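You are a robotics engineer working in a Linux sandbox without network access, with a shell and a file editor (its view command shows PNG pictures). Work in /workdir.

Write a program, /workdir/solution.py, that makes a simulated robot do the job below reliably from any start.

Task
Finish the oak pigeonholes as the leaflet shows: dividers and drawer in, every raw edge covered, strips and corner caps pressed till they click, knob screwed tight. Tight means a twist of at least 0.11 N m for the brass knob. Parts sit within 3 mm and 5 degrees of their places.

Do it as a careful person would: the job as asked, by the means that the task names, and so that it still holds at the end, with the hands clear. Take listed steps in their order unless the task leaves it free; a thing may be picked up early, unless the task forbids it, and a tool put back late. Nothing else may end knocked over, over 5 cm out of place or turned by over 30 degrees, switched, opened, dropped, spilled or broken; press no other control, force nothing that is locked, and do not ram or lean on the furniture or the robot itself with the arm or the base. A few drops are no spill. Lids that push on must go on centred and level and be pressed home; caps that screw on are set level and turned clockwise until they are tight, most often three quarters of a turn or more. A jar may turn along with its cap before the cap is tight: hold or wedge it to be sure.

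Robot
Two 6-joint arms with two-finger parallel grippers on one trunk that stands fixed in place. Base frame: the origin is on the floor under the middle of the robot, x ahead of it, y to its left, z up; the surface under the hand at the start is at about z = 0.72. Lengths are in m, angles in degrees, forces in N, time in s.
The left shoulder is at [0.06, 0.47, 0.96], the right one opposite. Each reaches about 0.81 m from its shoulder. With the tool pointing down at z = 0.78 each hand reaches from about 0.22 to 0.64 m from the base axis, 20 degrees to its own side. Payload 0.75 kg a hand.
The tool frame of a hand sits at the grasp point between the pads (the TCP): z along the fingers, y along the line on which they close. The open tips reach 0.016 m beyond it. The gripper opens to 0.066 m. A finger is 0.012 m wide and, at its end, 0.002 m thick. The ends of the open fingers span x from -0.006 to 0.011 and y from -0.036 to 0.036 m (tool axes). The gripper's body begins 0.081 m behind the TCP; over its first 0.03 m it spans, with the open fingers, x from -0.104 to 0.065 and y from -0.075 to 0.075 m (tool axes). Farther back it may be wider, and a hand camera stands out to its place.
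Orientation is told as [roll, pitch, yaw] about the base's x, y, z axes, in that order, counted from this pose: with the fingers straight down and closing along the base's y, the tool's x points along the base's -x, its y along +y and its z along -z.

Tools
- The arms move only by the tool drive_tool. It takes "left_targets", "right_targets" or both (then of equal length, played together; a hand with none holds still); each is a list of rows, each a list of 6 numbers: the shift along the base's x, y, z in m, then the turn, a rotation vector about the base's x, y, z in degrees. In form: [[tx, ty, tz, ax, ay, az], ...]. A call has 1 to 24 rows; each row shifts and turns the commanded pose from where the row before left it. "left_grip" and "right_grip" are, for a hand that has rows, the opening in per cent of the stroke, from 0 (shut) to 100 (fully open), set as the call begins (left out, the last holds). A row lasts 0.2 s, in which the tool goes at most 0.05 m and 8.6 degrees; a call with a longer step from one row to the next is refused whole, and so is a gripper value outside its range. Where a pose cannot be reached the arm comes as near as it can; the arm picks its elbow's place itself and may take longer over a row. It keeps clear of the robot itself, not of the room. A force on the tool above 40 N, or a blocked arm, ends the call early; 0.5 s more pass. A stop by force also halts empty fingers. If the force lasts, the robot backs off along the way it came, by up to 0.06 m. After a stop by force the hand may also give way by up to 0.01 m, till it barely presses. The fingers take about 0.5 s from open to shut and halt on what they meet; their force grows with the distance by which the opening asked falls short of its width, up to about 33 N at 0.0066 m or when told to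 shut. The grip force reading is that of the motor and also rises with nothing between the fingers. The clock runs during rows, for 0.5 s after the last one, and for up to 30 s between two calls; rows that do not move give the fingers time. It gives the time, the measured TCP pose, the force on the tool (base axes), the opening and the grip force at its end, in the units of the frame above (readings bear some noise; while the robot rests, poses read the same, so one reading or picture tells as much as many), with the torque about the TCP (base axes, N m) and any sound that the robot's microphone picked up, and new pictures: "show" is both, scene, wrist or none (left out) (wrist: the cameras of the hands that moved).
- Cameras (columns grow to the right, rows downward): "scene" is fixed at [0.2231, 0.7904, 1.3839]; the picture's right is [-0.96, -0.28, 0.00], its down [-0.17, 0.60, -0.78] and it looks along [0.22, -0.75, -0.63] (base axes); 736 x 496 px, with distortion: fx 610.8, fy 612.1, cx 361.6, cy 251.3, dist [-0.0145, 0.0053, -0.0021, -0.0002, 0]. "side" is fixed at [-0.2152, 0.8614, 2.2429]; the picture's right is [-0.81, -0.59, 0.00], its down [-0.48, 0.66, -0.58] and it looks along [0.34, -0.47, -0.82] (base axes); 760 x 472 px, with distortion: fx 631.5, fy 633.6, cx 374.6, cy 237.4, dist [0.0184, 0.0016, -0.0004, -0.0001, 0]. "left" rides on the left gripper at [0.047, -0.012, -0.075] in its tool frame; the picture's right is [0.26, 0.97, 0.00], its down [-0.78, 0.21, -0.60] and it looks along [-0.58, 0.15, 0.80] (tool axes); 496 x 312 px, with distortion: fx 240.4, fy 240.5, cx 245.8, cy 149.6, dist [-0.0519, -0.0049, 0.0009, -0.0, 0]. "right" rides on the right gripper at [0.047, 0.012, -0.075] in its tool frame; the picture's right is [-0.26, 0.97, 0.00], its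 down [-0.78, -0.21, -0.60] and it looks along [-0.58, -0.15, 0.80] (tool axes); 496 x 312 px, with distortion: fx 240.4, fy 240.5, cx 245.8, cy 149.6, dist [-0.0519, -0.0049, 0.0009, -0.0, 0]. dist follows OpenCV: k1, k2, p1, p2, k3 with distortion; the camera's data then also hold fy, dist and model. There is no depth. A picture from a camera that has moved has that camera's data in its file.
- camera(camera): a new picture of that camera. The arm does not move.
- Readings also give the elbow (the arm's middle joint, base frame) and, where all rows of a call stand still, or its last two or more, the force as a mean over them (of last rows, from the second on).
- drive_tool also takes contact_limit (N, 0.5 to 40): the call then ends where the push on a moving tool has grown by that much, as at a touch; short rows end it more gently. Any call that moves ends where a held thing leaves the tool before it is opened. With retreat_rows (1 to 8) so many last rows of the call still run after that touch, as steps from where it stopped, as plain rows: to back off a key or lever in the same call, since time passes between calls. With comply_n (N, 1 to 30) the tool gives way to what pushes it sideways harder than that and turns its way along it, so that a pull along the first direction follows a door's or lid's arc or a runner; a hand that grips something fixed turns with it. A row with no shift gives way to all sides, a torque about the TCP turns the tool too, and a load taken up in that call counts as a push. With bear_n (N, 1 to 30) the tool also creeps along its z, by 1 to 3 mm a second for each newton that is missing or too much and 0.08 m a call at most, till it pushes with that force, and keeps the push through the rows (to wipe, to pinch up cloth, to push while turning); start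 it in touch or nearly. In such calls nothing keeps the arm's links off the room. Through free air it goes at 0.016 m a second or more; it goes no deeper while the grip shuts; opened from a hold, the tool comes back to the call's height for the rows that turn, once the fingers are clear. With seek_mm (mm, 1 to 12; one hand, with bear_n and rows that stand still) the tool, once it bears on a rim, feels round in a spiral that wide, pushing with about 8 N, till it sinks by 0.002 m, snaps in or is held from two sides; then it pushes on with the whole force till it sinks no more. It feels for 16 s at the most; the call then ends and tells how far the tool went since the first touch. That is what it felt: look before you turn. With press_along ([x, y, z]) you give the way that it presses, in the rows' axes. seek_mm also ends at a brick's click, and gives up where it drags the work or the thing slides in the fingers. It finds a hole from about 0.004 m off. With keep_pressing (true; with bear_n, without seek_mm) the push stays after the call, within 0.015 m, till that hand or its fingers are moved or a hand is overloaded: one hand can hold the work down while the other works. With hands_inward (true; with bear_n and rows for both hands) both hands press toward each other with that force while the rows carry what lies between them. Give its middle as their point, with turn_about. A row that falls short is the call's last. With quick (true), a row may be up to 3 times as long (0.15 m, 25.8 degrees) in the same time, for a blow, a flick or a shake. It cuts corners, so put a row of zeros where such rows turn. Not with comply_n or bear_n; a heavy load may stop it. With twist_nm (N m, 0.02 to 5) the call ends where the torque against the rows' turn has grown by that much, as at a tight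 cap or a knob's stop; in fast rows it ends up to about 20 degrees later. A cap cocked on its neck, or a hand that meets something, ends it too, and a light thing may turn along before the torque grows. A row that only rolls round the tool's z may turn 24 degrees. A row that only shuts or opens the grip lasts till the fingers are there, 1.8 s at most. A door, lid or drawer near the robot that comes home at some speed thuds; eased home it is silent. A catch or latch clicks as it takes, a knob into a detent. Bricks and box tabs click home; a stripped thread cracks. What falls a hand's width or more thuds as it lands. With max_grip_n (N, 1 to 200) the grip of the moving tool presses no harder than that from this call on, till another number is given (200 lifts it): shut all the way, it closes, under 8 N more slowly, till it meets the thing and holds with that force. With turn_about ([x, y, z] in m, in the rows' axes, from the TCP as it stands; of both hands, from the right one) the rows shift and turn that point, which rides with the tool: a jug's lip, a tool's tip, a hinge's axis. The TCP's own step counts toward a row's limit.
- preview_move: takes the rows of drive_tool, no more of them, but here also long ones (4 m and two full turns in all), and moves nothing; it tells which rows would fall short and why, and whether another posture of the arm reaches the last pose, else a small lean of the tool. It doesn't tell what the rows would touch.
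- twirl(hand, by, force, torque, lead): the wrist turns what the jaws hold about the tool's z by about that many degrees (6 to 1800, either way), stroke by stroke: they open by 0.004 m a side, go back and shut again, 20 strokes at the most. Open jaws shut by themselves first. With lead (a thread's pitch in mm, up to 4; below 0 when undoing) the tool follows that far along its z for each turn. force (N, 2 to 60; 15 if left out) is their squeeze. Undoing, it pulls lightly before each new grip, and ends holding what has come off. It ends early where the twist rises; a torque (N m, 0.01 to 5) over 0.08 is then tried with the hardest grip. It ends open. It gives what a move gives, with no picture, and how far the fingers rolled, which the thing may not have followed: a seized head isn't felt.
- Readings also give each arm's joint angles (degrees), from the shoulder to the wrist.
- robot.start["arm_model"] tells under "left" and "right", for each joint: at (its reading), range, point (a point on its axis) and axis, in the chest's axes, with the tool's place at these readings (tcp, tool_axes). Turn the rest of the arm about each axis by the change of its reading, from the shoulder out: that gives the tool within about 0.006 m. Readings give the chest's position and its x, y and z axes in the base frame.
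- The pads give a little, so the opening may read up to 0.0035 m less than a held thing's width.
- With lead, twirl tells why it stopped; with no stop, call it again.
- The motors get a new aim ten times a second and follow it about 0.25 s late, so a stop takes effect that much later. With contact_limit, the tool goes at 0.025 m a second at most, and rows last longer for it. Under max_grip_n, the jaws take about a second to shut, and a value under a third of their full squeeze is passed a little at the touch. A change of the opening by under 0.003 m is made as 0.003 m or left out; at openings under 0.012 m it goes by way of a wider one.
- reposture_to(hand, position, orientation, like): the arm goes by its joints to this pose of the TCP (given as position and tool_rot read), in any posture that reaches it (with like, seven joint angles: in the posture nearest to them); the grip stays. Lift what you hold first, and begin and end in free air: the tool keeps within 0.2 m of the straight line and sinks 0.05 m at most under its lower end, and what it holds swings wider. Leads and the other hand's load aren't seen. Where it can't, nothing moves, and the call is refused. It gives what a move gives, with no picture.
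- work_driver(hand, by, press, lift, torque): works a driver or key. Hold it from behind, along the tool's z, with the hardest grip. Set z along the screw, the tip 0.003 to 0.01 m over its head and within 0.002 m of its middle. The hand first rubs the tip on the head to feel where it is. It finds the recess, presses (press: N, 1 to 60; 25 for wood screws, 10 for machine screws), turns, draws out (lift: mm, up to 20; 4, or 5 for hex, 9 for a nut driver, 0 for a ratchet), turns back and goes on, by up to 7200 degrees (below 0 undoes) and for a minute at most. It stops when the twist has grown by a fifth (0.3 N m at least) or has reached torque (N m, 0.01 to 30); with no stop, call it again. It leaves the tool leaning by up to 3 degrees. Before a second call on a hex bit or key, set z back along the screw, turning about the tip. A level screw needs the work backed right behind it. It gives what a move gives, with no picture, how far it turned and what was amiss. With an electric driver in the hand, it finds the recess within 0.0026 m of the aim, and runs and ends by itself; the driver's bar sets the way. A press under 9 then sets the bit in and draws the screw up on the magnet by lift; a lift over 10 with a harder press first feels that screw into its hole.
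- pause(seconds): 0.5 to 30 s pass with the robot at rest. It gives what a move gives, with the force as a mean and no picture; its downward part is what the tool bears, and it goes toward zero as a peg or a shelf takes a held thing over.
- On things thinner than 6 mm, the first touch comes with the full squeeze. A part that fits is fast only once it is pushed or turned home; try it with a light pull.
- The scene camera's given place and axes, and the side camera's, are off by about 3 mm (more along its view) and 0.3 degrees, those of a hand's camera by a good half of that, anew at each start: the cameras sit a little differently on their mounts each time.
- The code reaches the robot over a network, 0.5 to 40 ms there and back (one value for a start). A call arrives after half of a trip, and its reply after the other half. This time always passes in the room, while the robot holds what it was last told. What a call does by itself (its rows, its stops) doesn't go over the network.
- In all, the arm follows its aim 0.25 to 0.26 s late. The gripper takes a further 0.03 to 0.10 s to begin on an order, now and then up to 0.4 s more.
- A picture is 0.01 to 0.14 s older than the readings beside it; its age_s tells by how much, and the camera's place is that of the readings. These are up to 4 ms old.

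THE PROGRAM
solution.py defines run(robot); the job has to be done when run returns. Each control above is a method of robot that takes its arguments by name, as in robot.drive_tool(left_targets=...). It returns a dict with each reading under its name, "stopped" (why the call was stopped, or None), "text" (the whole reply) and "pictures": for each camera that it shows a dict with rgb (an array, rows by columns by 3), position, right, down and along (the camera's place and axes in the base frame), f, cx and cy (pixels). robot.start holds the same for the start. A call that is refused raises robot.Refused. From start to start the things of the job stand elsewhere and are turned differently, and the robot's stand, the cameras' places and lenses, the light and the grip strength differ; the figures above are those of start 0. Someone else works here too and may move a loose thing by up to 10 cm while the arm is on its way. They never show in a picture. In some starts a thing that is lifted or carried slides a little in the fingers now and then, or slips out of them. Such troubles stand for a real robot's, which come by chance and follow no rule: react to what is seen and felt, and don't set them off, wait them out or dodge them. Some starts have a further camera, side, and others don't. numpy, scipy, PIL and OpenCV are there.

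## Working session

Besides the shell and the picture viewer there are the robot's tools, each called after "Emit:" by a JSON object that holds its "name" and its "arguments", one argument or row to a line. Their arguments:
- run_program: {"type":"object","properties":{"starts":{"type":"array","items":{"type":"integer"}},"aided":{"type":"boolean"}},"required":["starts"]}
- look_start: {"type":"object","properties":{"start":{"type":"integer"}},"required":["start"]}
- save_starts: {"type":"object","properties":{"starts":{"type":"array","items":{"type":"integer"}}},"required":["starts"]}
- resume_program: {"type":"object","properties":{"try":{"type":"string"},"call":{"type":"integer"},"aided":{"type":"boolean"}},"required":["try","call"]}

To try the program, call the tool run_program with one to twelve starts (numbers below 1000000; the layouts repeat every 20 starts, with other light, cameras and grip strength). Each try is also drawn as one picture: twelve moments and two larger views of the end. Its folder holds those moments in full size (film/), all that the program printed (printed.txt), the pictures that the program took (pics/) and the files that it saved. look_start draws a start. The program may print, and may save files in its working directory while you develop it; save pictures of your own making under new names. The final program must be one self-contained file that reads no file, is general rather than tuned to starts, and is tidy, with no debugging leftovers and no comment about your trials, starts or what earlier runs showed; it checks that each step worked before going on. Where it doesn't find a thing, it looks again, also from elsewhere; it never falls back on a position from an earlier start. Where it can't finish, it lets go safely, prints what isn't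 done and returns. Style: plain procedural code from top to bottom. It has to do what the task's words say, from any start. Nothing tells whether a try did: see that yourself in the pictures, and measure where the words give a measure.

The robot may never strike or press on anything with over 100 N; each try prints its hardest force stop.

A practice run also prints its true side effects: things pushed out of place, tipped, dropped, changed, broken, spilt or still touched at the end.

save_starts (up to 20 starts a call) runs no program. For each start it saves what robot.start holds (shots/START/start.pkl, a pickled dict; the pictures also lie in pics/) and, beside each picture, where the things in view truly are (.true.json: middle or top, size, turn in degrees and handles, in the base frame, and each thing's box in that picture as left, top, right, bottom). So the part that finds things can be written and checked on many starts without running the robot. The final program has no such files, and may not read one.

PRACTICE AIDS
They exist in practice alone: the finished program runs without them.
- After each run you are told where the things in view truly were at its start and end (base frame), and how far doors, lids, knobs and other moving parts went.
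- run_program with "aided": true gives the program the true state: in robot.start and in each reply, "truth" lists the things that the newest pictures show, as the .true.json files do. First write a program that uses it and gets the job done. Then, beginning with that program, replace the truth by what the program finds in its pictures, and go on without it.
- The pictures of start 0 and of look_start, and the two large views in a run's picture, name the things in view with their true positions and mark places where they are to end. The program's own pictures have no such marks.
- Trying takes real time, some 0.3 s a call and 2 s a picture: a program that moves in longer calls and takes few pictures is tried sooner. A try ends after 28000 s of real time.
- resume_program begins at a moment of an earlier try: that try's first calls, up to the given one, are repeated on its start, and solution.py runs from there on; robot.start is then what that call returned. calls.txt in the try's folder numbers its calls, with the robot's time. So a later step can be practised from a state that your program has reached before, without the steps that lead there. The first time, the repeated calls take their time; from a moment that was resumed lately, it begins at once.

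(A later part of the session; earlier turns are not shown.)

```bash
cd /workdir; cat src/a_head.py src/g_plan.py
```

```text
"""Assembles the oak pigeonholes with two arms, guided by the hand cameras.

Lengths are in mm and poses are 4 x 4 matrices.  The kit frame lies on the
packing board under the middle of the carcass: x toward the carcass's TOP,
z up.  Each picture is matched against a drawing of the kit, which tells where
the camera and the part in the fingers really are.
"""
from functools import lru_cache
from itertools import islice, product

import cv2
import numpy as np
from scipy import ndimage, optimize
from scipy.spatial import cKDTree
from scipy.spatial.transform import Rotation


class Trouble(Exception):
    """A step did not work."""


class Slipped(Trouble):
    """The part has left the fingers."""


# ---------------------------------------------------------------- poses

def pose(x=0.0, y=0.0, z=0.0, yaw=0.0, pitch=0.0, roll=0.0):
    T = np.eye(4)
    T[:3, :3] = Rotation.from_euler("ZYX", [yaw, pitch, roll], degrees=True).as_matrix()
    T[:3, 3] = x, y, z
    return T


def inv(T):
    out = np.eye(4)
    out[:3, :3] = T[:3, :3].T
    out[:3, 3] = -T[:3, :3].T @ T[:3, 3]
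    return out


def apply(T, points):
    return np.asarray(points, float) @ T[:3, :3].T + T[:3, 3]


def from_step(v):
    """The pose of a shift (mm) and a rotation vector (degrees)."""
    T = np.eye(4)
    T[:3, :3] = Rotation.from_rotvec(np.radians(v[3:6])).as_matrix()
    T[:3, 3] = v[:3]
    return T


def to_step(T):
    return np.r_[T[:3, 3], np.degrees(Rotation.from_matrix(T[:3, :3]).as_rotvec())]


def step_map(T):
    """Turns a small step in the frame T into the same step in T's parent frame."""
    R = T[:3, :3]
    A = np.zeros((6, 6))
    A[:3, :3] = A[3:, 3:] = R
    A[:3, 3:] = np.radians(np.cross(T[:3, 3], R.T).T)
    return A


def spread(*sigmas):
    return np.diag(np.square(np.array(sigmas, float)))



# ---------------------------------------------------------------- planning how a part is carried

WRIST, KNUCKLES = np.array([0.0, 0.0, -200.0]), np.array([-12.0, 0.0, -69.0])
PLATE, PLATE_BERTH = np.array([67.0, 0.0, 748.0]), 226.0
EASY_REACH, FULL_REACH = 555.0, 590.0
JOINT_MARGINS = (15, 7, 15, 15, 15, 15)
PALM = np.array([(x, s * y, z) for x, y, z in ((-20, 75, -81), (20, 75, -81), (-104, 25, -81), (62, 28, -68))
                 for s in (-1, 1)], float)
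STAND = pose(-152, 0, 84, 90)
FREE_SPOTS = [(0, 350, 0), (40, 300, 0), (-20, -475, -18)]
OPEN_TO_TAKE, OPEN_TO_LEAVE = 14.0, 9.0
NARROWER = [(OPEN_TO_TAKE, 1), (9, 1), (6, 0.8), (5, 0.2)]


def lies_fallen(cell, name):
    return name in cell["loose"] and cell["parts"][name]["kind"] in SMALL


def raised(T, height):
    return pose(z=height) @ T


def to_shoulder(arm, T):
    """The way from the wrist to the shoulder when the tool has this pose."""
    return apply(arm["base"], arm["geometry"]["points"][1]) - apply(T, WRIST)


def posture_for(arm, T):
    """The arm's usual joint readings for a pose, and by how much they miss it."""
    joints, miss = joints_for(arm, T, np.array([40.0, 20.0, 80.0, 0.0, 70.0, 40.0]))
    joints[5] = (joints[5] + 180) % 360 - 180
    return joints, miss


def reaches(arm, T):
    """Whether the arm holds this pose with all joints well inside their ranges, and clear of the robot's own plate."""
    from_plate = (apply(inv(arm["base"]) @ T, KNUCKLES) - PLATE)[::2]
    if np.linalg.norm(to_shoulder(arm, T)) > FULL_REACH or np.linalg.norm(from_plate) < PLATE_BERTH:
        return False
    (joints, miss), (low, high) = posture_for(arm, T), arm["geometry"]["range"].T
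    return miss < 0.1 and joints[4] > 15 and np.all(np.minimum(joints - low, high - joints) > JOINT_MARGINS)


@lru_cache(maxsize=500)
def hand_points(width):
    """Points all through the hand at this opening, and the room that each is to be given."""
    hulls = [(hull + (0, min(width, 66) / 2, 0)) * (1, side, 1) for hull in FINGER_HULLS for side in (-1, 1)] + [PALM]
    points = np.concatenate([np.linspace(a, b, 20) for hull in hulls for i, a in enumerate(hull) for b in hull[:i]])
    return points, np.clip(0.5 + 0.15 * (TIP[2] - points[:, 2]), 0.5, 4.0)


def keeps_off(bodies, T, points, margin):
    """Whether points of the frame T all keep their margin from all bodies."""
    for shape, place in bodies.values():
        local = apply(inv(place) @ T, points)
        least, most = local.min(0) - np.max(margin), local.max(0) + np.max(margin)
        for lo, hi in shape["solids"]:
            if np.all(lo < most) and np.all(hi > least) and np.any(np.linalg.norm(local - np.clip(local, lo, hi), axis=1) < margin):
                return False
    return True


def hand_is_clear(bodies, T, width, care=1.0):
    """Whether the hand keeps off all bodies at this pose and opening."""
    points, margin = hand_points(round(width, 1))
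    return keeps_off(bodies, T, points, care * margin)


def room_to_take(cell, part, plan, start):
    """Whether the hand reaches the part and has room about it; notes in the plan how wide it is to open."""
    arm, T = cell["arms"][plan["hand"]], start @ inv(plan["grasp"])
    bodies = {**cell["bodies"], part["name"]: (part["shape"], start)}
    if not reaches(arm, T) or any(np.abs(gap(T, failed)).max() < 12 for failed in arm["failed"]):
        return False
    for spare, care in NARROWER if lies_fallen(cell, part["name"]) else NARROWER[:1]:
        if hand_is_clear(bodies, T, plan["width"] + spare, care):
            plan["opening"] = plan["width"] + spare
            return reaches(arm, raised(T, 50)) and hand_is_clear(without(bodies, part["name"]), T, plan["width"], care)
    return False


def entry_pose(part, plan, x, y, z, dip=0.0, roll=0.0, skew=0.0):
    """The part's pose with the leading corner of its foot this far from the corner of the hole's mouth.

    x and y count toward that corner; dip and roll are shares of the part's full tilt; skew is a turn in degrees.
    """
    (sx, sy), (length, width, depth) = plan["lead"], part["foot"]
    corner = pose(yaw=plan["yaw"]) @ pose(sx * length / 2, sy * width / 2, -depth)
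    pitch = dip * np.degrees(part["dip"] / part["size"][0])
    tilt = pose(sx * x, sy * y, z, 0, sx * pitch, -sy * roll * part["roll"])
    return raised(plan["seat"], part["travel"]) @ pose(yaw=skew) @ corner @ tilt @ inv(corner)


def room_to_seat(cell, part, plan):
    """Whether the arm reaches all poses in which the part is put in, and the hand keeps clear in them."""
    arm, to_tool, others = cell["arms"][plan["hand"]], inv(plan["grasp"]), without(cell["bodies"], part["name"])
    tilted = entry_pose(part, plan, 0, 0, part["entry"][0][2], 1, 1) @ to_tool
    leave = entry_pose(part, plan, 0, 0, -part["loose"]) @ to_tool
    return (all(reaches(arm, T) for T in (leave, raised(leave, part["loose"] + 10), raised(tilted, 25)))
            and hand_is_clear(others, leave, plan["width"] + OPEN_TO_LEAVE)
            and (part["kind"] not in CLICKING or hand_is_clear(others, raised(tilted, 1.5), plan["width"])))


def strain(arm, T):
    """How awkward a pose is for the arm: far out, or with the hand turned from the arm's own direction."""
    way = to_shoulder(arm, T)
    return (max(np.linalg.norm(way) - EASY_REACH, 0) / 20) ** 2 + np.arctan2(way @ T[:3, 1], way @ T[:3, 0]) ** 2 / 5


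def carrying_plans(cell, part, start, goal, hands):
    """Ways for one hand to take a part from a pose (None: from the other hand) to a goal, the easiest first."""
    length, plans = part["size"][0], []
    bulk = length * part["size"][1] * part["foot"][2]
    alongs = np.multiply(part["alongs"], length)
    leans = range(0, 60 if part["kind"] in ("cap", "knob") and part["name"] in cell["loose"] else 45, 5)
    for depth, yaw, lean, along in product(part["depths"], part["yaws"], leans, alongs):
        to_tool = pose(yaw=yaw) @ tool_at((along, 0, 6 * np.sin(np.radians(lean)) - depth), 0, lean)
        effort = (lean / 30) ** 2 + (along / length / 0.18) ** 2 + (bulk * along / 1.5e6) ** 2
        effort += (part["depths"][0] - depth) / 12
        for hand, turn in product(hands, part["turns"]):
            arm, seat = cell["arms"][hand], goal @ pose(yaw=turn)
            tools = [T @ to_tool for T in (start, raised(seat, part["travel"])) if T is not None]
            if all(np.linalg.norm(to_shoulder(arm, T)) < FULL_REACH for T in tools):
                lead = np.where(to_shoulder(arm, tools[-1]) @ (seat @ pose(yaw=yaw))[:3, :2] > 0, 1, -1)
                lead[0] *= -1 if part["kind"] == "strip" else 1
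                plans.append({"cost": effort + sum(strain(arm, T) for T in tools), "hand": hand, "grasp": inv(to_tool),
                              "width": part["size"][1], "depth": depth, "yaw": yaw, "seat": seat, "lead": lead,
                              "place": goal, "final": goal is part["home"]})
                plans[-1]["dev"] = (hand, depth, yaw, lean, round(along), turn)  # DEV
    return (plan for plan in sorted(plans, key=lambda plan: plan["cost"])
            if (start is None or room_to_take(cell, part, plan, start)) and room_to_seat(cell, part, plan))


def best_plan(cell, part, start, goal):
    return next(carrying_plans(cell, part, start, goal, list(cell["arms"])), None)


def odd_grips(part, up):
    """Tool poses in the part's frame that pinch it from about above, with the width there and the effort they take."""
    strip, points = part["kind"] == "strip", part["shape"]["points"] - HEAD[:3, 3]
    for angle, depth in product(range(0, 360, 90 if part["kind"] == "cap" else 15), (5.5, 3.8, 2, 0, -2.6, -4)):
        across = (pose(roll=angle) if strip else pose(yaw=angle))[:3, 1]
        tilt, askew = abs(across @ up), strip and angle % 90 > 0
        if tilt > (0.15 if askew else 0.8):
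            continue
        down = np.cross(across, np.cross(across, up)) / np.sqrt(1 - tilt ** 2)
        spans = [points[points @ down < level] @ across for level in (depth - 2, depth + 0.3)]
        if not len(spans[0]) or depth < 1 and not strip:
            continue
        tapering = np.ptp(spans[1]) > np.ptp(spans[0]) + 0.2
        square = HEAD @ pose(*depth * down + (spans[1].min() + spans[1].max()) / 2 * across)
        square[:3, :3] = np.c_[np.cross(across, down), across, down]
        for lean, along in product((0, 15, -15, 30, -30, 42, -42), off_middles(part)):
            effort = (tilt / 0.6) ** 2 + (lean / 30) ** 2 + (5.5 - depth) / 5 + 1.5 * askew + 3 * tapering + abs(along) / 50
            yield pose(along) @ square @ pose(pitch=lean) @ pose(*-TIP), np.ptp(spans[1]), effort, (angle, lean, round(along), depth)


def off_middles(part):
    """Where along its length a fallen part may be held, so that its middle is left to the other hand."""
    length = part["size"][0]
    alongs = {round(min(0.25 * length, 36)), round(length / 2 - 19)} if part["kind"] == "strip" else {0}
    return sorted(alongs | {-along for along in alongs})


def lifting_plans(cell, part, start):
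    """Ways to pick up a fallen part that lies at this pose, roughly the easiest first."""
    plans = [{"cost": effort + strain(arm, start @ to_tool), "hand": hand, "grasp": inv(to_tool), "width": width, "depth": 14, "dev": (hand, *dev)}
             for to_tool, width, effort, dev in odd_grips(part, start[2, :3]) for hand, arm in cell["arms"].items()]
    for plan in sorted(plans, key=lambda plan: plan["cost"]):
        if plan["cost"] < 13 and room_to_take(cell, part, plan, start):
            yield {**plan, "cost": plan["cost"] + (OPEN_TO_TAKE + plan["width"] - plan["opening"]) / 4}


def hands_fit_together(giving, taking):
    """Whether two hands can hold the same part, each with its own fingers shut or open."""
    for spare in (0, 0), (0, OPEN_TO_TAKE), (OPEN_TO_TAKE, 0), (0, OPEN_TO_TAKE / 2), (OPEN_TO_TAKE / 2, 0):
        (one, _), (other, margin) = hand_points(giving["width"] + spare[0]), hand_points(taking["width"] + spare[1])
        apart = cKDTree(one).query(apply(giving["grasp"] @ inv(taking["grasp"]), other), distance_upper_bound=10)[0]
        if np.any(apart < 2.5 + margin):
            return False
    return True


def resting_places(cell, part):
    """Where one hand can leave a part for the other: free-standing, or loose in a like part's empty place."""
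    if part["kind"] == "divider":
        return [STAND]
    return [other["home"] for name, other in cell["parts"].items()
            if name not in cell["fitted"] and other is not part and other["size"] == part["size"]]


def plan_carry(cell, part, start):
    """The next leg of a part's way home from this pose, or None."""
    plans = [best_plan(cell, part, start, part["home"])]
    if not plans[0] or plans[0]["cost"] > 3.5:
        for place in resting_places(cell, part):
            first, second = best_plan(cell, part, start, place), best_plan(cell, part, place, part["home"])
            if first and second:
                plans.append({**first, "cost": first["cost"] + second["cost"] + 3})
    return min((plan for plan in plans if plan), key=lambda plan: plan["cost"], default=None)


def plan_hand_over(cell, part, start):
    """The plans by which one hand lifts a fallen part and the other takes it the right way up, or None."""
    goals = [place for place in resting_places(cell, part) if best_plan(cell, part, place, part["home"])]
    takings = [plan for goal, hand in product([part["home"]] + goals, cell["arms"])
               for plan in islice(carrying_plans(cell, part, None, goal, [hand]), 30)]
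    pairs = [pair for pair in product(islice(lifting_plans(cell, part, start), 60), takings) if pair[0]["hand"] != pair[1]["hand"]]
    pairs.sort(key=lambda pair: pair[0]["cost"] + pair[1]["cost"] + 3 * (not pair[1]["final"]))
    return next((pair for pair in pairs if hands_fit_together(*pair)), None)


def free_places(cell, arm, part, lie):
    """Poses on clear ground at which the hand can lay its part down the same way up as it lay, the easiest first."""
    x, y, z = lie[2, :3]
    lie = pose(pitch=np.degrees(np.arctan2(-x, np.hypot(y, z))) * (part["kind"] != "strip"), roll=np.degrees(np.arctan2(y, z)))
    points, others, places = part["shape"]["points"], without(cell["bodies"], part["name"]), []
    for (x, y, ground), yaw in product(FREE_SPOTS, range(0, 360, 30)):
        T = pose(x, y, ground - apply(lie, points)[:, 2].min(), yaw) @ lie
        tool, (x, y, _) = T @ inv(arm["grasp"]), apply(T, points).T
        if (x.min() > -150 and y.max() < 430 and reaches(arm, tool) and reaches(arm, raised(tool, 100))
                and keeps_off(others, raised(T, 3), points, 2) and keeps_off(others, raised(T, 21), points, 20)
                and hand_is_clear(others, tool, arm["width"] + OPEN_TO_TAKE, 0.5)):
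            places.append((strain(arm, tool), T))
    return [T for _, T in sorted(places, key=lambda place: place[0])]


def plan_lay_down(cell, arm, part, lie):
    """The free place from which the held part is most easily taken on, or None."""
    def effort(T):
        plan = plan_carry(cell, part, T)
        pair = not plan and plan_hand_over(cell, part, T)
        return plan["cost"] if plan else pair[0]["cost"] + pair[1]["cost"] + 3 if pair else 99

    return min(free_places(cell, arm, part, lie)[:8], key=effort, default=None)


def drag_touches(cell, part, shift):
    """Hands and tool poses with which a shut fingertip can stay on a fallen part's top all along a shift."""
    T, others = cell["bodies"][part["name"]][1], without(cell["bodies"], part["name"])
    points, touches = part["shape"]["points"], []
    for along in {0, *off_middles(part)}:
        ring = apply(T, points[np.abs(points[:, 0] - along) < (1 if part["kind"] == "strip" else 99)])
        top = ring[ring[:, 2] > ring[:, 2].max() - 1.5]
        spot = np.r_[(top.min(0) + top.max(0))[:2] / 2, top[:, 2].max()]
        for (hand, arm), yaw, lean in product(cell["arms"].items(), range(0, 360, 30), (8, 25, 42)):
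            tool = pose(*spot, yaw, -lean) @ DOWN @ pose(*-TIP_EDGE)
            trailing = -along * (T[:3, 0] @ shift) / np.linalg.norm(shift) / part["size"][0]
            touches.append((strain(arm, tool) + (lean / 30) ** 2 + trailing + abs(along) / 100, hand, tool))
    for _, hand, tool in sorted(touches, key=lambda touch: touch[0])[:150]:
        stages = [pose(*share * shift + (0, 0, 1.5)) @ tool for share in np.linspace(0, 1, 4)] + [raised(tool, 50)]
        if all(hand_is_clear(others, stage, 0) and reaches(cell["arms"][hand], stage) for stage in stages):
            yield hand, tool


def plan_drag(cell, part):
    """A hand, its pose and the shift by which it draws a fallen part to where the fingers get round it, or None."""
    T, shape = cell["bodies"][part["name"]][1], part["shape"]
    core = apply(T, shape["points"] - 1.6 * shape["faces"].sum(1))[::3]
    heading = np.degrees(np.arctan2(T[1, 0], T[0, 0]))
    # A strip on its edge would roll if it were drawn sideways.
    turns = (0, 180) if part["kind"] == "strip" and abs(T[2, 2]) < 0.9 else (0, 180, 90, 270)
    for distance, turn in product((35, 55, 85), turns):
        shift = distance * pose(yaw=heading + turn)[:3, 0]
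        swept = (core + np.linspace(0, 1, 12)[:, None, None] * shift).reshape(-1, 3)
        if T[0, 3] + shift[0] < -140 or not keeps_off(without(cell["bodies"], part["name"]), pose(), swept, 0.01):
            continue
        touch = next(drag_touches(cell, part, shift), None)
        liftings = islice(lifting_plans(cell, part, pose(*shift) @ T), 6)
        if touch and any(plan["cost"] < 7 and plan["opening"] > plan["width"] + 8 for plan in liftings):
            return {"hand": touch[0], "tool": touch[1], "shift": shift, "dev": (shift.round(), to_step(inv(DOWN) @ touch[1]).round())}
    return None
```

```bash
cd /workdir; sed -n 1,400p src/h_job.py
```

```text
# ---------------------------------------------------------------- getting about and looking

TRAVEL_HEIGHT = 135.0
PARKED = {"left": tool_at((-90, 330, 210), 0), "right": tool_at((-90, -330, 210), 0)}
CARCASS_PLAY = spread(0.6, 0.6, 0.1, 0.02, 0.02, 0.15)
IN_NEST = spread(0.4, 0.4, 0.15, 0.2, 0.2, 0.6)
ASTRAY = spread(3, 3, 0.3, 0.2, 0.2, 3)


def travel_pose(cell, arm, T):
    """The pose above T at which the hand and its load pass over everything, drawn in if that is far out."""
    lowest = apply(T, TIP)[2]
    if arm["held"]:
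        part = cell["parts"][arm["held"]]
        lowest = min(lowest, apply(T @ arm["grasp"], (0, 0, -part["foot"][2]))[2],
                     apply(T @ arm["grasp"], part["shape"]["points"])[:, 2].min() + 10)
    T = raised(T, max(TRAVEL_HEIGHT - lowest, 0))
    way = to_shoulder(arm, T)
    return pose(*way[:2] * max(1 - 578 / np.linalg.norm(way), 0)) @ T


def ways_to(cell, arm, target):
    """Lists of poses up, across and down to the target: straight, then by detours, then joint by joint."""
    up, over = travel_pose(cell, arm, tool_pose(arm)), travel_pose(cell, arm, target)
    yield [up, over, target]
    for higher, (gone, turned) in product((0, 70), ((0.8, 0), (0.2, 1))):
        yield [up, raised(shifted(up, gap(over, up) * np.repeat((gone, turned), 3)), higher), over, target]
    swing = np.linspace(joints_for(arm, up, arm["joints"])[0], posture_for(arm, over)[0], 9)[1:-1]
    yield [up, *(travel_pose(cell, arm, tool_pose({**arm, "joints": joints})) for joints in swing), over, target]


def way_to(cell, arm, target):
    """A way to the target on which the wrist neither straightens nor runs out of turn, or None."""
    for way in ways_to(cell, arm, target):
        try:
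            joint_path(arm, way, 35, 7)
        except Trouble:
            continue
        return way
    return None


def travel(cell, arm, target, **options):
    """Takes the hand over everything to the target."""
    for _ in range(3):
        way = way_to(cell, arm, target)
        if way is None:
            break
        move(cell, arm, *way, **options)
        if np.linalg.norm(gap(target, tool_pose(arm))[:3]) < 12:
            return
    raise Trouble(f"the {arm['hand']} hand doesn't get to {np.round(target[:3, 3])}")


def call_up(cell, hand):
    """Gives one arm, with the other parked out of its way."""
    for other, arm in cell["arms"].items():
        if other != hand and np.linalg.norm(gap(PARKED[other], tool_pose(arm))[:3]) > 30:
            travel(cell, arm, PARKED[other])
    cell["arms"][hand]["cov"][BASE, BASE] += CARCASS_PLAY
    return cell["arms"][hand]


def look(cell, arm, at_carcass=False):
    """Takes a picture and corrects the hand and its load by it; gives the view, or None if nothing fitted."""
    view, held = picture_from(cell, arm), {one["held"] for one in cell["arms"].values()}
    known = [name for name in cell["bodies"] if name not in cell["loose"] | held]
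    good = at_carcass and locate_hand(cell, arm, view, ["carcass"] + cell["fitted"])
    good = good or locate_hand(cell, arm, view, known)
    if arm["held"]:
        locate_held(cell, arm, view)
    SNAP(cell)
    return view if good else None


def see_part(cell, arm, view, name, prior):
    """Corrects a part's pose from a hand's view: True if it is there, False if not, None if it is out of sight."""
    T, fitted, shown = fit_body(cell["bodies"], view, tool_pose(arm) @ arm["mount"], name, cell["bodies"][name][1], prior)
    NOTE("see", name, gap(T, cell["bodies"][name][1]), fitted, shown)
    if shown < 12:
        return None
    if fitted > 0.45 * shown:
        place_body(cell, name, T)
    return fitted > (0.45 if name in cell["loose"] else 0.25) * shown


# ---------------------------------------------------------------- searching for a part

NEAR, FAR = np.array([-31.0, 0.0, 66.0]), np.array([-95.0, 0.0, 200.0])
BOARD_SPOTS = [(0, -280), (0, 280), (0, -60), (0, 60), (0, -480), (0, 480)]
OUT_OF_SIGHT = pose(z=-500)


def survey(cell, point, sight, spins, tilts):
    """Views of a point from several sides, each with the point at the given place in the tool's frame."""
    arm = call_up(cell, "left" if point[1] > 0 else "right")
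    heading = np.degrees(np.arctan2(*-to_shoulder(arm, tool_at(point, 0))[1::-1]))
    for spin in spins:
        for back, tilt, lean in product((1, 1.6), tilts, (0, 15, 30, -15, 45)):
            spot = pose(*point, heading, -lean) @ pose(yaw=spin, pitch=-tilt) @ DOWN @ pose(*-back * sight)
            if (reaches(arm, spot) and all(hand_is_clear(cell["bodies"], raised(spot, z), 66) for z in (-8, 30))
                    and way_to(cell, arm, spot)):
                travel(cell, arm, spot, grip=66)
                view = look(cell, arm)
                if view:
                    yield view, tool_pose(arm) @ arm["mount"]
                break


def search_standing(cell, part, centre, facing):
    """Looks about a spot for a divider or the drawer, which may have been moved but still stands."""
    name = part["name"]
    for view, camera in survey(cell, (*centre, part["foot"][2]), FAR, (0, -50, 50), (0,)):
        found, most = None, 20
        for T in likely_poses(view, camera, part["shape"], pose(*centre, part["foot"][2]), 130, 5):
            T, fitted, shown = fit_body(cell["bodies"], view, camera, name, T, ASTRAY)
            NOTE("search", name, to_step(T), fitted, shown)
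            merit = fitted * (1.15 if T[:3, 0] @ facing > 0 else 1.0)
            if fitted > 0.55 * shown and merit > most:
                found, most = T, merit
        if found is not None:
            return found
    return None


def search_fallen(cell, part, centre):
    """Looks about a spot for a strip, a cap or the knob, first from afar and then from close by."""
    def clues(*how):
        return [add_clues(view, camera, cell["bodies"], part) for view, camera in survey(cell, *how)]

    for _ in range(2):
        wide = clues((*centre, 40), FAR, (0, -70, 70), (0,))
        if len(wide) < 2:
            return None
        rough, odds = rough_pose(wide, part, centre, 220)
        NOTE("rough", part["name"], to_step(rough), odds, len(wide))
        if odds < 0.5:
            return None
        close = clues(rough[:3, 3], NEAR, (0, -70, -140, 70, 140), (22, 0))
        if part["size"][0] > 100:
            ends = apply(rough, [(side * (part["size"][0] / 2 - 12), 0, 0) for side in (-1, 1)])
            close += clues(ends[ends[:, 0].argmin()], NEAR, (110, 0, -110), (22, 0))
        rough = rough_pose(wide + close, part, rough[:2, 3], 30 + part["size"][0] / 2)[0]
        T = fallen_pose(wide + close, cell["bodies"], part, rough)
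        odds = evidence(close, part, T)
        NOTE("fallen", part["name"], T[:3, 3], Rotation.from_matrix(T[:3, :3]).as_euler("ZYX", degrees=True), odds, len(close))
        if odds is not None and odds > 0.2:
            return T
    return None


def search(cell, name):
    """Finds a part that is missing: near where it was last, else anywhere on the board."""
    part, last = cell["parts"][name], cell["bodies"][name][1]
    cell["loose"].add(name)
    place_body(cell, name, OUT_OF_SIGHT)
    for centre in [last[:2, 3]] + sorted(BOARD_SPOTS, key=lambda spot: np.linalg.norm(spot - last[:2, 3])):
        small = part["kind"] in SMALL
        T = search_fallen(cell, part, centre) if small else search_standing(cell, part, centre, last[:3, 0])
        if T is not None:
            break
    else:
        raise Trouble(f"the {name} is nowhere to be seen")
    # A small part that has dropped back into a slot or hole sits exactly there.
    places = [other[key] for other in cell["parts"].values() if small and other["size"] == part["size"]
              for key in ("nest", "home")]
    for place, turn in product(places, part["turns"]):
        off = to_step(inv(place @ pose(yaw=turn)) @ T)
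        if part["kind"] == "strip" and np.all(np.abs(off) < (2.5, 2.5, 2, 20, 1.5, 1.5)):
            T = place @ pose(yaw=turn)
            cell["loose"].discard(name)
    place_body(cell, name, T)
    CHECK(cell, "found " + name)


def shows(cell, arm, view, part, least):
    """Whether a hand's view has at least so much evidence of a small part at its pose, or can't see that spot."""
    clues = add_clues(view, tool_pose(arm) @ arm["mount"], without(cell["bodies"], part["name"]), part)
    odds = evidence([clues], part, cell["bodies"][part["name"]][1])
    NOTE("shows", part["name"], odds)
    return odds is None or odds > least


def is_in_place(cell, arm, part):
    """Looks whether a small part that the hand has just left is still there; searches for it if not."""
    name, T = part["name"], cell["bodies"][part["name"]][1]
    view = look(cell, arm, True)
    if not view or shows(cell, arm, view, part, 0.3):
        return True
    search(cell, name)
    off = to_step(inv(T) @ cell["bodies"][name][1])
    return np.linalg.norm(off[:3]) < 3 and cell["bodies"][name][1][2, 2] > 0.96


# ---------------------------------------------------------------- taking a part

GRASP_PLAY = {None: (0.5, 0.3, 0.4, 1.2, 1.0, 0.8), "strip": (0.5, 0.3, 0.4, 1.2, 0.25, 0.8),
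              "drawer": (0.5, 0.7, 0.4, 3.0, 1.0, 0.8)}
PAD_GIVE = 1.2


def still_there(cell, arm, name):
    """Looks whether the part, and the loose things about it, are where they were thought to be."""
    view = look(cell, arm)
    if not view:
        return True
    for other in [name] + sorted(cell["loose"] - cell["checked"] - {name}):
        if lies_fallen(cell, other):
            gone = not shows(cell, arm, view, cell["parts"][other], 0.0)
        else:
            gone = see_part(cell, arm, view, other, ASTRAY if other in cell["loose"] else IN_NEST) is False
        if gone:
            search(cell, other)
            cell["checked"].add(other)
            return False
    return True


def grips(arm, plan, tolerance):
    """Whether the shut fingers are as far apart as the part is wide."""
    return abs(arm["width"] + PAD_GIVE - plan["width"]) < tolerance


def hold(cell, arm, part, plan, doubt):
    """Notes how the part sits in the shut fingers, which centre it and turn it square to their faces."""
    name = part["name"]
    off = to_step(pose(*-TIP) @ inv(tool_pose(arm)) @ cell["bodies"][name][1] @ inv(plan["grasp"]) @ pose(*TIP))
    arm["grasp"] = arm["grasped"] = pose(*TIP) @ from_step(off * (1, 0, 1, 0, 1, 0)) @ pose(*-TIP) @ plan["grasp"]
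    arm["held"], arm["play"] = name, doubt ** 2 * spread(*GRASP_PLAY.get(part["kind"], GRASP_PLAY[None]))
    cell["loose"].discard(name)
    cell["checked"].clear()


def take(cell, arm, part, plan):
    """Picks the part up; tells whether that worked."""
    name, fallen = part["name"], lies_fallen(cell, part["name"])

    def above(height):
        T = cell["bodies"][name][1] @ inv(plan["grasp"])
        return pose(*height * np.cross(T[:3, 1], np.cross((0, 0, 1), T[:3, 1]))) @ T

    high = above(plan["depth"] + 35)
    travel(cell, arm, raised(high, max(115 - apply(high, TIP)[2], 0)), grip=plan["opening"])
    for height, stride in ((plan["depth"] + 14, 15), (0, 7)):
        if not still_there(cell, arm, name):
            return False
        move(cell, arm, above(height), stride=stride)
    look(cell, arm)
    if np.linalg.norm(gap(above(0), tool_pose(arm))[:3]) > 1.0:
        move(cell, arm, above(0))
    for deeper in (0.3, 0.8, 1.3):
        if gap(tool_pose(arm), above(0))[2] > 0.5:
            move(cell, arm, above(-deeper))
    if np.linalg.norm(gap(above(0), tool_pose(arm))[:3]) > 6:
        raise Trouble(f"the {arm['hand']} hand doesn't get to the {name}")
    set_grip(cell, arm, 0)
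    NOTE("grip", name, arm["width"], "of", plan["width"], gap(tool_pose(arm), above(0)))
    square = grips(arm, plan, 1.0 if fallen else 1.4)
    askew = fallen and arm["width"] > 2 and hand_is_clear(without(cell["bodies"], name), tool_pose(arm), arm["width"], 0.2)
    if not (square or askew):
        set_grip(cell, arm, plan["opening"])
        move(cell, arm, above(plan["depth"] + 20), stride=10)
        if part["kind"] in SMALL:
            search(cell, name)
        return False
    hold(cell, arm, part, plan, 2.5 if fallen else 1)
    move(cell, arm, raised(tool_pose(arm), 20), stride=5)
    if not square:
        raise Trouble(f"the {name} sits askew in the fingers")
    return True


def drag(cell, part, plan):
    """Draws a fallen part along with the shut fingers on its top, and finds it again."""
    arm, start, end = call_up(cell, plan["hand"]), plan["tool"], pose(*plan["shift"]) @ plan["tool"]
    travel(cell, arm, raised(start, 45), grip=0)
    if not still_there(cell, arm, part["name"]):
        return
    move(cell, arm, raised(start, 12), stride=10)
    look(cell, arm)
    move(cell, arm, raised(start, 3), stride=4)
    bear(cell, arm, (start, (0, 0, -7)), point=TIP_EDGE)
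    bear(cell, arm, (end, (0, 0, -7)), point=TIP_EDGE, stride=3)
    NOTE("dragged", gap(tool_pose(arm), end), cell["reply"][arm["hand"] + "_force"])
    bear(cell, arm, (raised(end, 2), (0, 0, 0)), (raised(end, 18), (0, 0, 0)), point=TIP_EDGE, stride=6)
    search(cell, part["name"])


# ---------------------------------------------------------------- handing a part over

MEETING_SPOTS = np.array(list(product((-130, -60), (-90, 0, 90), (210, 250, 290))), float)
STAND_OFF = 70.0
IN_OTHER_HAND = spread(1.2, 1, 1.2, 1, 3, 1)


def meeting_pose(cell, part, giving, taking):
    """A pose of the part in mid-air at which both hands hold it with ease and both cameras see the carcass, or None."""
    poses = np.tile(np.eye(4), (len(MEETING_SPOTS), 1500, 1, 1))
    poses[..., :3, :3], poses[..., :3, 3] = Rotation.random(1500, 0).as_matrix(), MEETING_SPOTS[:, None]
    poses = poses.reshape(-1, 4, 4)
    cost = 99.0 * (poses[:, 2, 3] - np.abs(poses[:, 2, 0]) * part["size"][0] / 2 < TRAVEL_HEIGHT)
    for plan in giving, taking:
        arm, tools = cell["arms"][plan["hand"]], poses @ inv(plan["grasp"])
        wrists, cameras = tools[:, :3, :3] @ WRIST + tools[:, :3, 3], tools @ arm["mount"]
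        shoulder = apply(arm["base"], arm["geometry"]["points"][1])
        sight = (0, 0, RIM) - cameras[:, :3, 3]
        cost += 6 * (1 - np.sum(sight * cameras[:, :3, 2], 1) / np.linalg.norm(sight, axis=1))
        cost += ((np.linalg.norm(wrists - shoulder, axis=1) - 440) / 120) ** 2
        cost += 99 * ((wrists[:, 2] < 200) | ((wrists[:, 1] - poses[:, 1, 3]) * np.sign(shoulder[1]) < 80))
    giver, taker = cell["arms"][giving["hand"]], cell["arms"][taking["hand"]]
    for index in np.argsort(cost)[:min(np.sum(cost < 9), 600)]:
        giver_at, taker_at = (poses[index] @ inv(plan["grasp"]) for plan in (giving, taking))
        if (all(reaches(arm, T) and reaches(arm, T @ pose(z=-STAND_OFF)) and hand_is_clear(cell["bodies"], raised(T, -25), 40)
                for arm, T in ((giver, giver_at), (taker, taker_at)))
                and way_to(cell, giver, giver_at) and way_to(cell, taker, taker_at @ pose(z=-STAND_OFF))):
            NOTE("meet", cost[index], to_step(poses[index]))
            return poses[index]
    return None


def close_on_held(cell, giver, taker, plan):
    """Brings the open fingers round the part that the other hand holds and shuts them; tells whether they have it."""
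    def before(distance):
        return cell["bodies"][giver["held"]][1] @ inv(plan["grasp"]) @ pose(z=-distance)

    for distance in (22, 0):
        view = look(cell, taker)
        grasp, fitted, shown = fit_held(cell, giver, view, giver["grasp"], IN_OTHER_HAND) if view else (None, 0, 0)
        NOTE("offered", to_step(pose(*-TIP) @ grasp @ inv(giver["grasp"]) @ pose(*TIP)) if view else None, fitted, shown)
        if fitted > max(0.45 * shown, 6):
            giver["grasp"] = grasp
            place_body(cell, giver["held"], tool_pose(giver) @ grasp)
        elif distance == 0 and fitted < 0.3 * shown:
            break
        move(cell, taker, before(distance), stride=8)
    else:
        look(cell, taker)
        for _ in range(2):
            if np.linalg.norm(gap(before(0), tool_pose(taker))[:3]) > 1.0:
                move(cell, taker, before(0))
        set_grip(cell, taker, 0)
        NOTE("taken over", taker["width"], gap(tool_pose(taker), before(0)))
        if grips(taker, plan, 1.4):
            return True
        set_grip(cell, taker, plan["width"] + OPEN_TO_TAKE)
    move(cell, taker, before(STAND_OFF), stride=10)
    return False


def hand_over(cell, part, giving, taking):
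    """Passes the held part to the other hand."""
    giver, taker = cell["arms"][giving["hand"]], cell["arms"][taking["hand"]]
    move(cell, giver, travel_pose(cell, giver, tool_pose(giver)))
    look(cell, giver)
    meeting = meeting_pose(cell, part, {**giving, "grasp": giver["grasp"]}, taking)
    if meeting is None:
        raise Trouble(f"the hands can't meet to turn the {part['name']} over")
    travel(cell, giver, meeting @ inv(giver["grasp"]))
    look(cell, giver)
    offered = cell["bodies"][part["name"]][1] @ inv(taking["grasp"])
    travel(cell, taker, offered @ pose(z=-STAND_OFF), grip=taking["width"] + OPEN_TO_TAKE)
    if not any(close_on_held(cell, giver, taker, taking) for _ in range(2)):
        raise Trouble(f"the {taker['hand']} hand doesn't get hold of the {part['name']}")
    hold(cell, taker, part, taking, 2.5)
    giver["held"] = None
    set_grip(cell, giver, giving["width"] + OPEN_TO_TAKE)
    move(cell, giver, tool_pose(giver) @ pose(z=-STAND_OFF), stride=10)
    travel(cell, giver, PARKED[giver["hand"]])
    look(cell, taker)


# ---------------------------------------------------------------- putting a part in

SHIFTS = [(0, 0), (-1.2, -0.6), (0.8, 0.8), (-1.5, 0.8), (1, -1.2), (-2.5, -1.5), (0, 0), (-1, 1.5), (-3, 0)]
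DETOURS = [(0, 0, 0), (0.4, 1.2, 0), (0.8, 2, 0), (0, -1.2, 0), (0.8, 1.2, 0.4), (0.8, 1.2, -0.4), (1.6, 2.8, 0),
           (-0.8, 0.6, 0), (0, -2.2, 0)]


def entry_tool(arm, part, plan, *where):
    return entry_pose(part, plan, *where) @ inv(arm["grasp"])


def guide(cell, arm, part, plan, where, force, **options):
    """Leads the held part toward an entry pose while its foot pushes with a force (toward the corner, and up)."""
    force = (plan["seat"] @ pose(yaw=plan["yaw"]))[:3, :3] @ np.multiply(force, (*plan["lead"], 1))
    foot = apply(arm["grasp"], (apply(inv(arm["grasp"]), TIP)[0], 0, -part["foot"][2]))
    bear(cell, arm, (entry_tool(arm, part, plan, *where), force), point=foot, **options)
    NOTE("guide", np.array(where, float), to_step(inv(entry_pose(part, plan, 0, 0, 0)) @ cell["bodies"][part["name"]][1]), cell["reply"][arm["hand"] + "_force"])


def depth_in(cell, part, plan):
    """How deep the held part's foot is in its hole: a panel's at its higher end, else at the middle."""
    length, _, depth = part["foot"]
    ends = [(s * length / 2 * (part["kind"] != "strip"), 0, -depth) for s in (-1, 1)]
    ends = apply(cell["bodies"][part["name"]][1], ends)
    return plan["seat"][2, 3] - depth + part["travel"] - ends[:, 2].max()
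```

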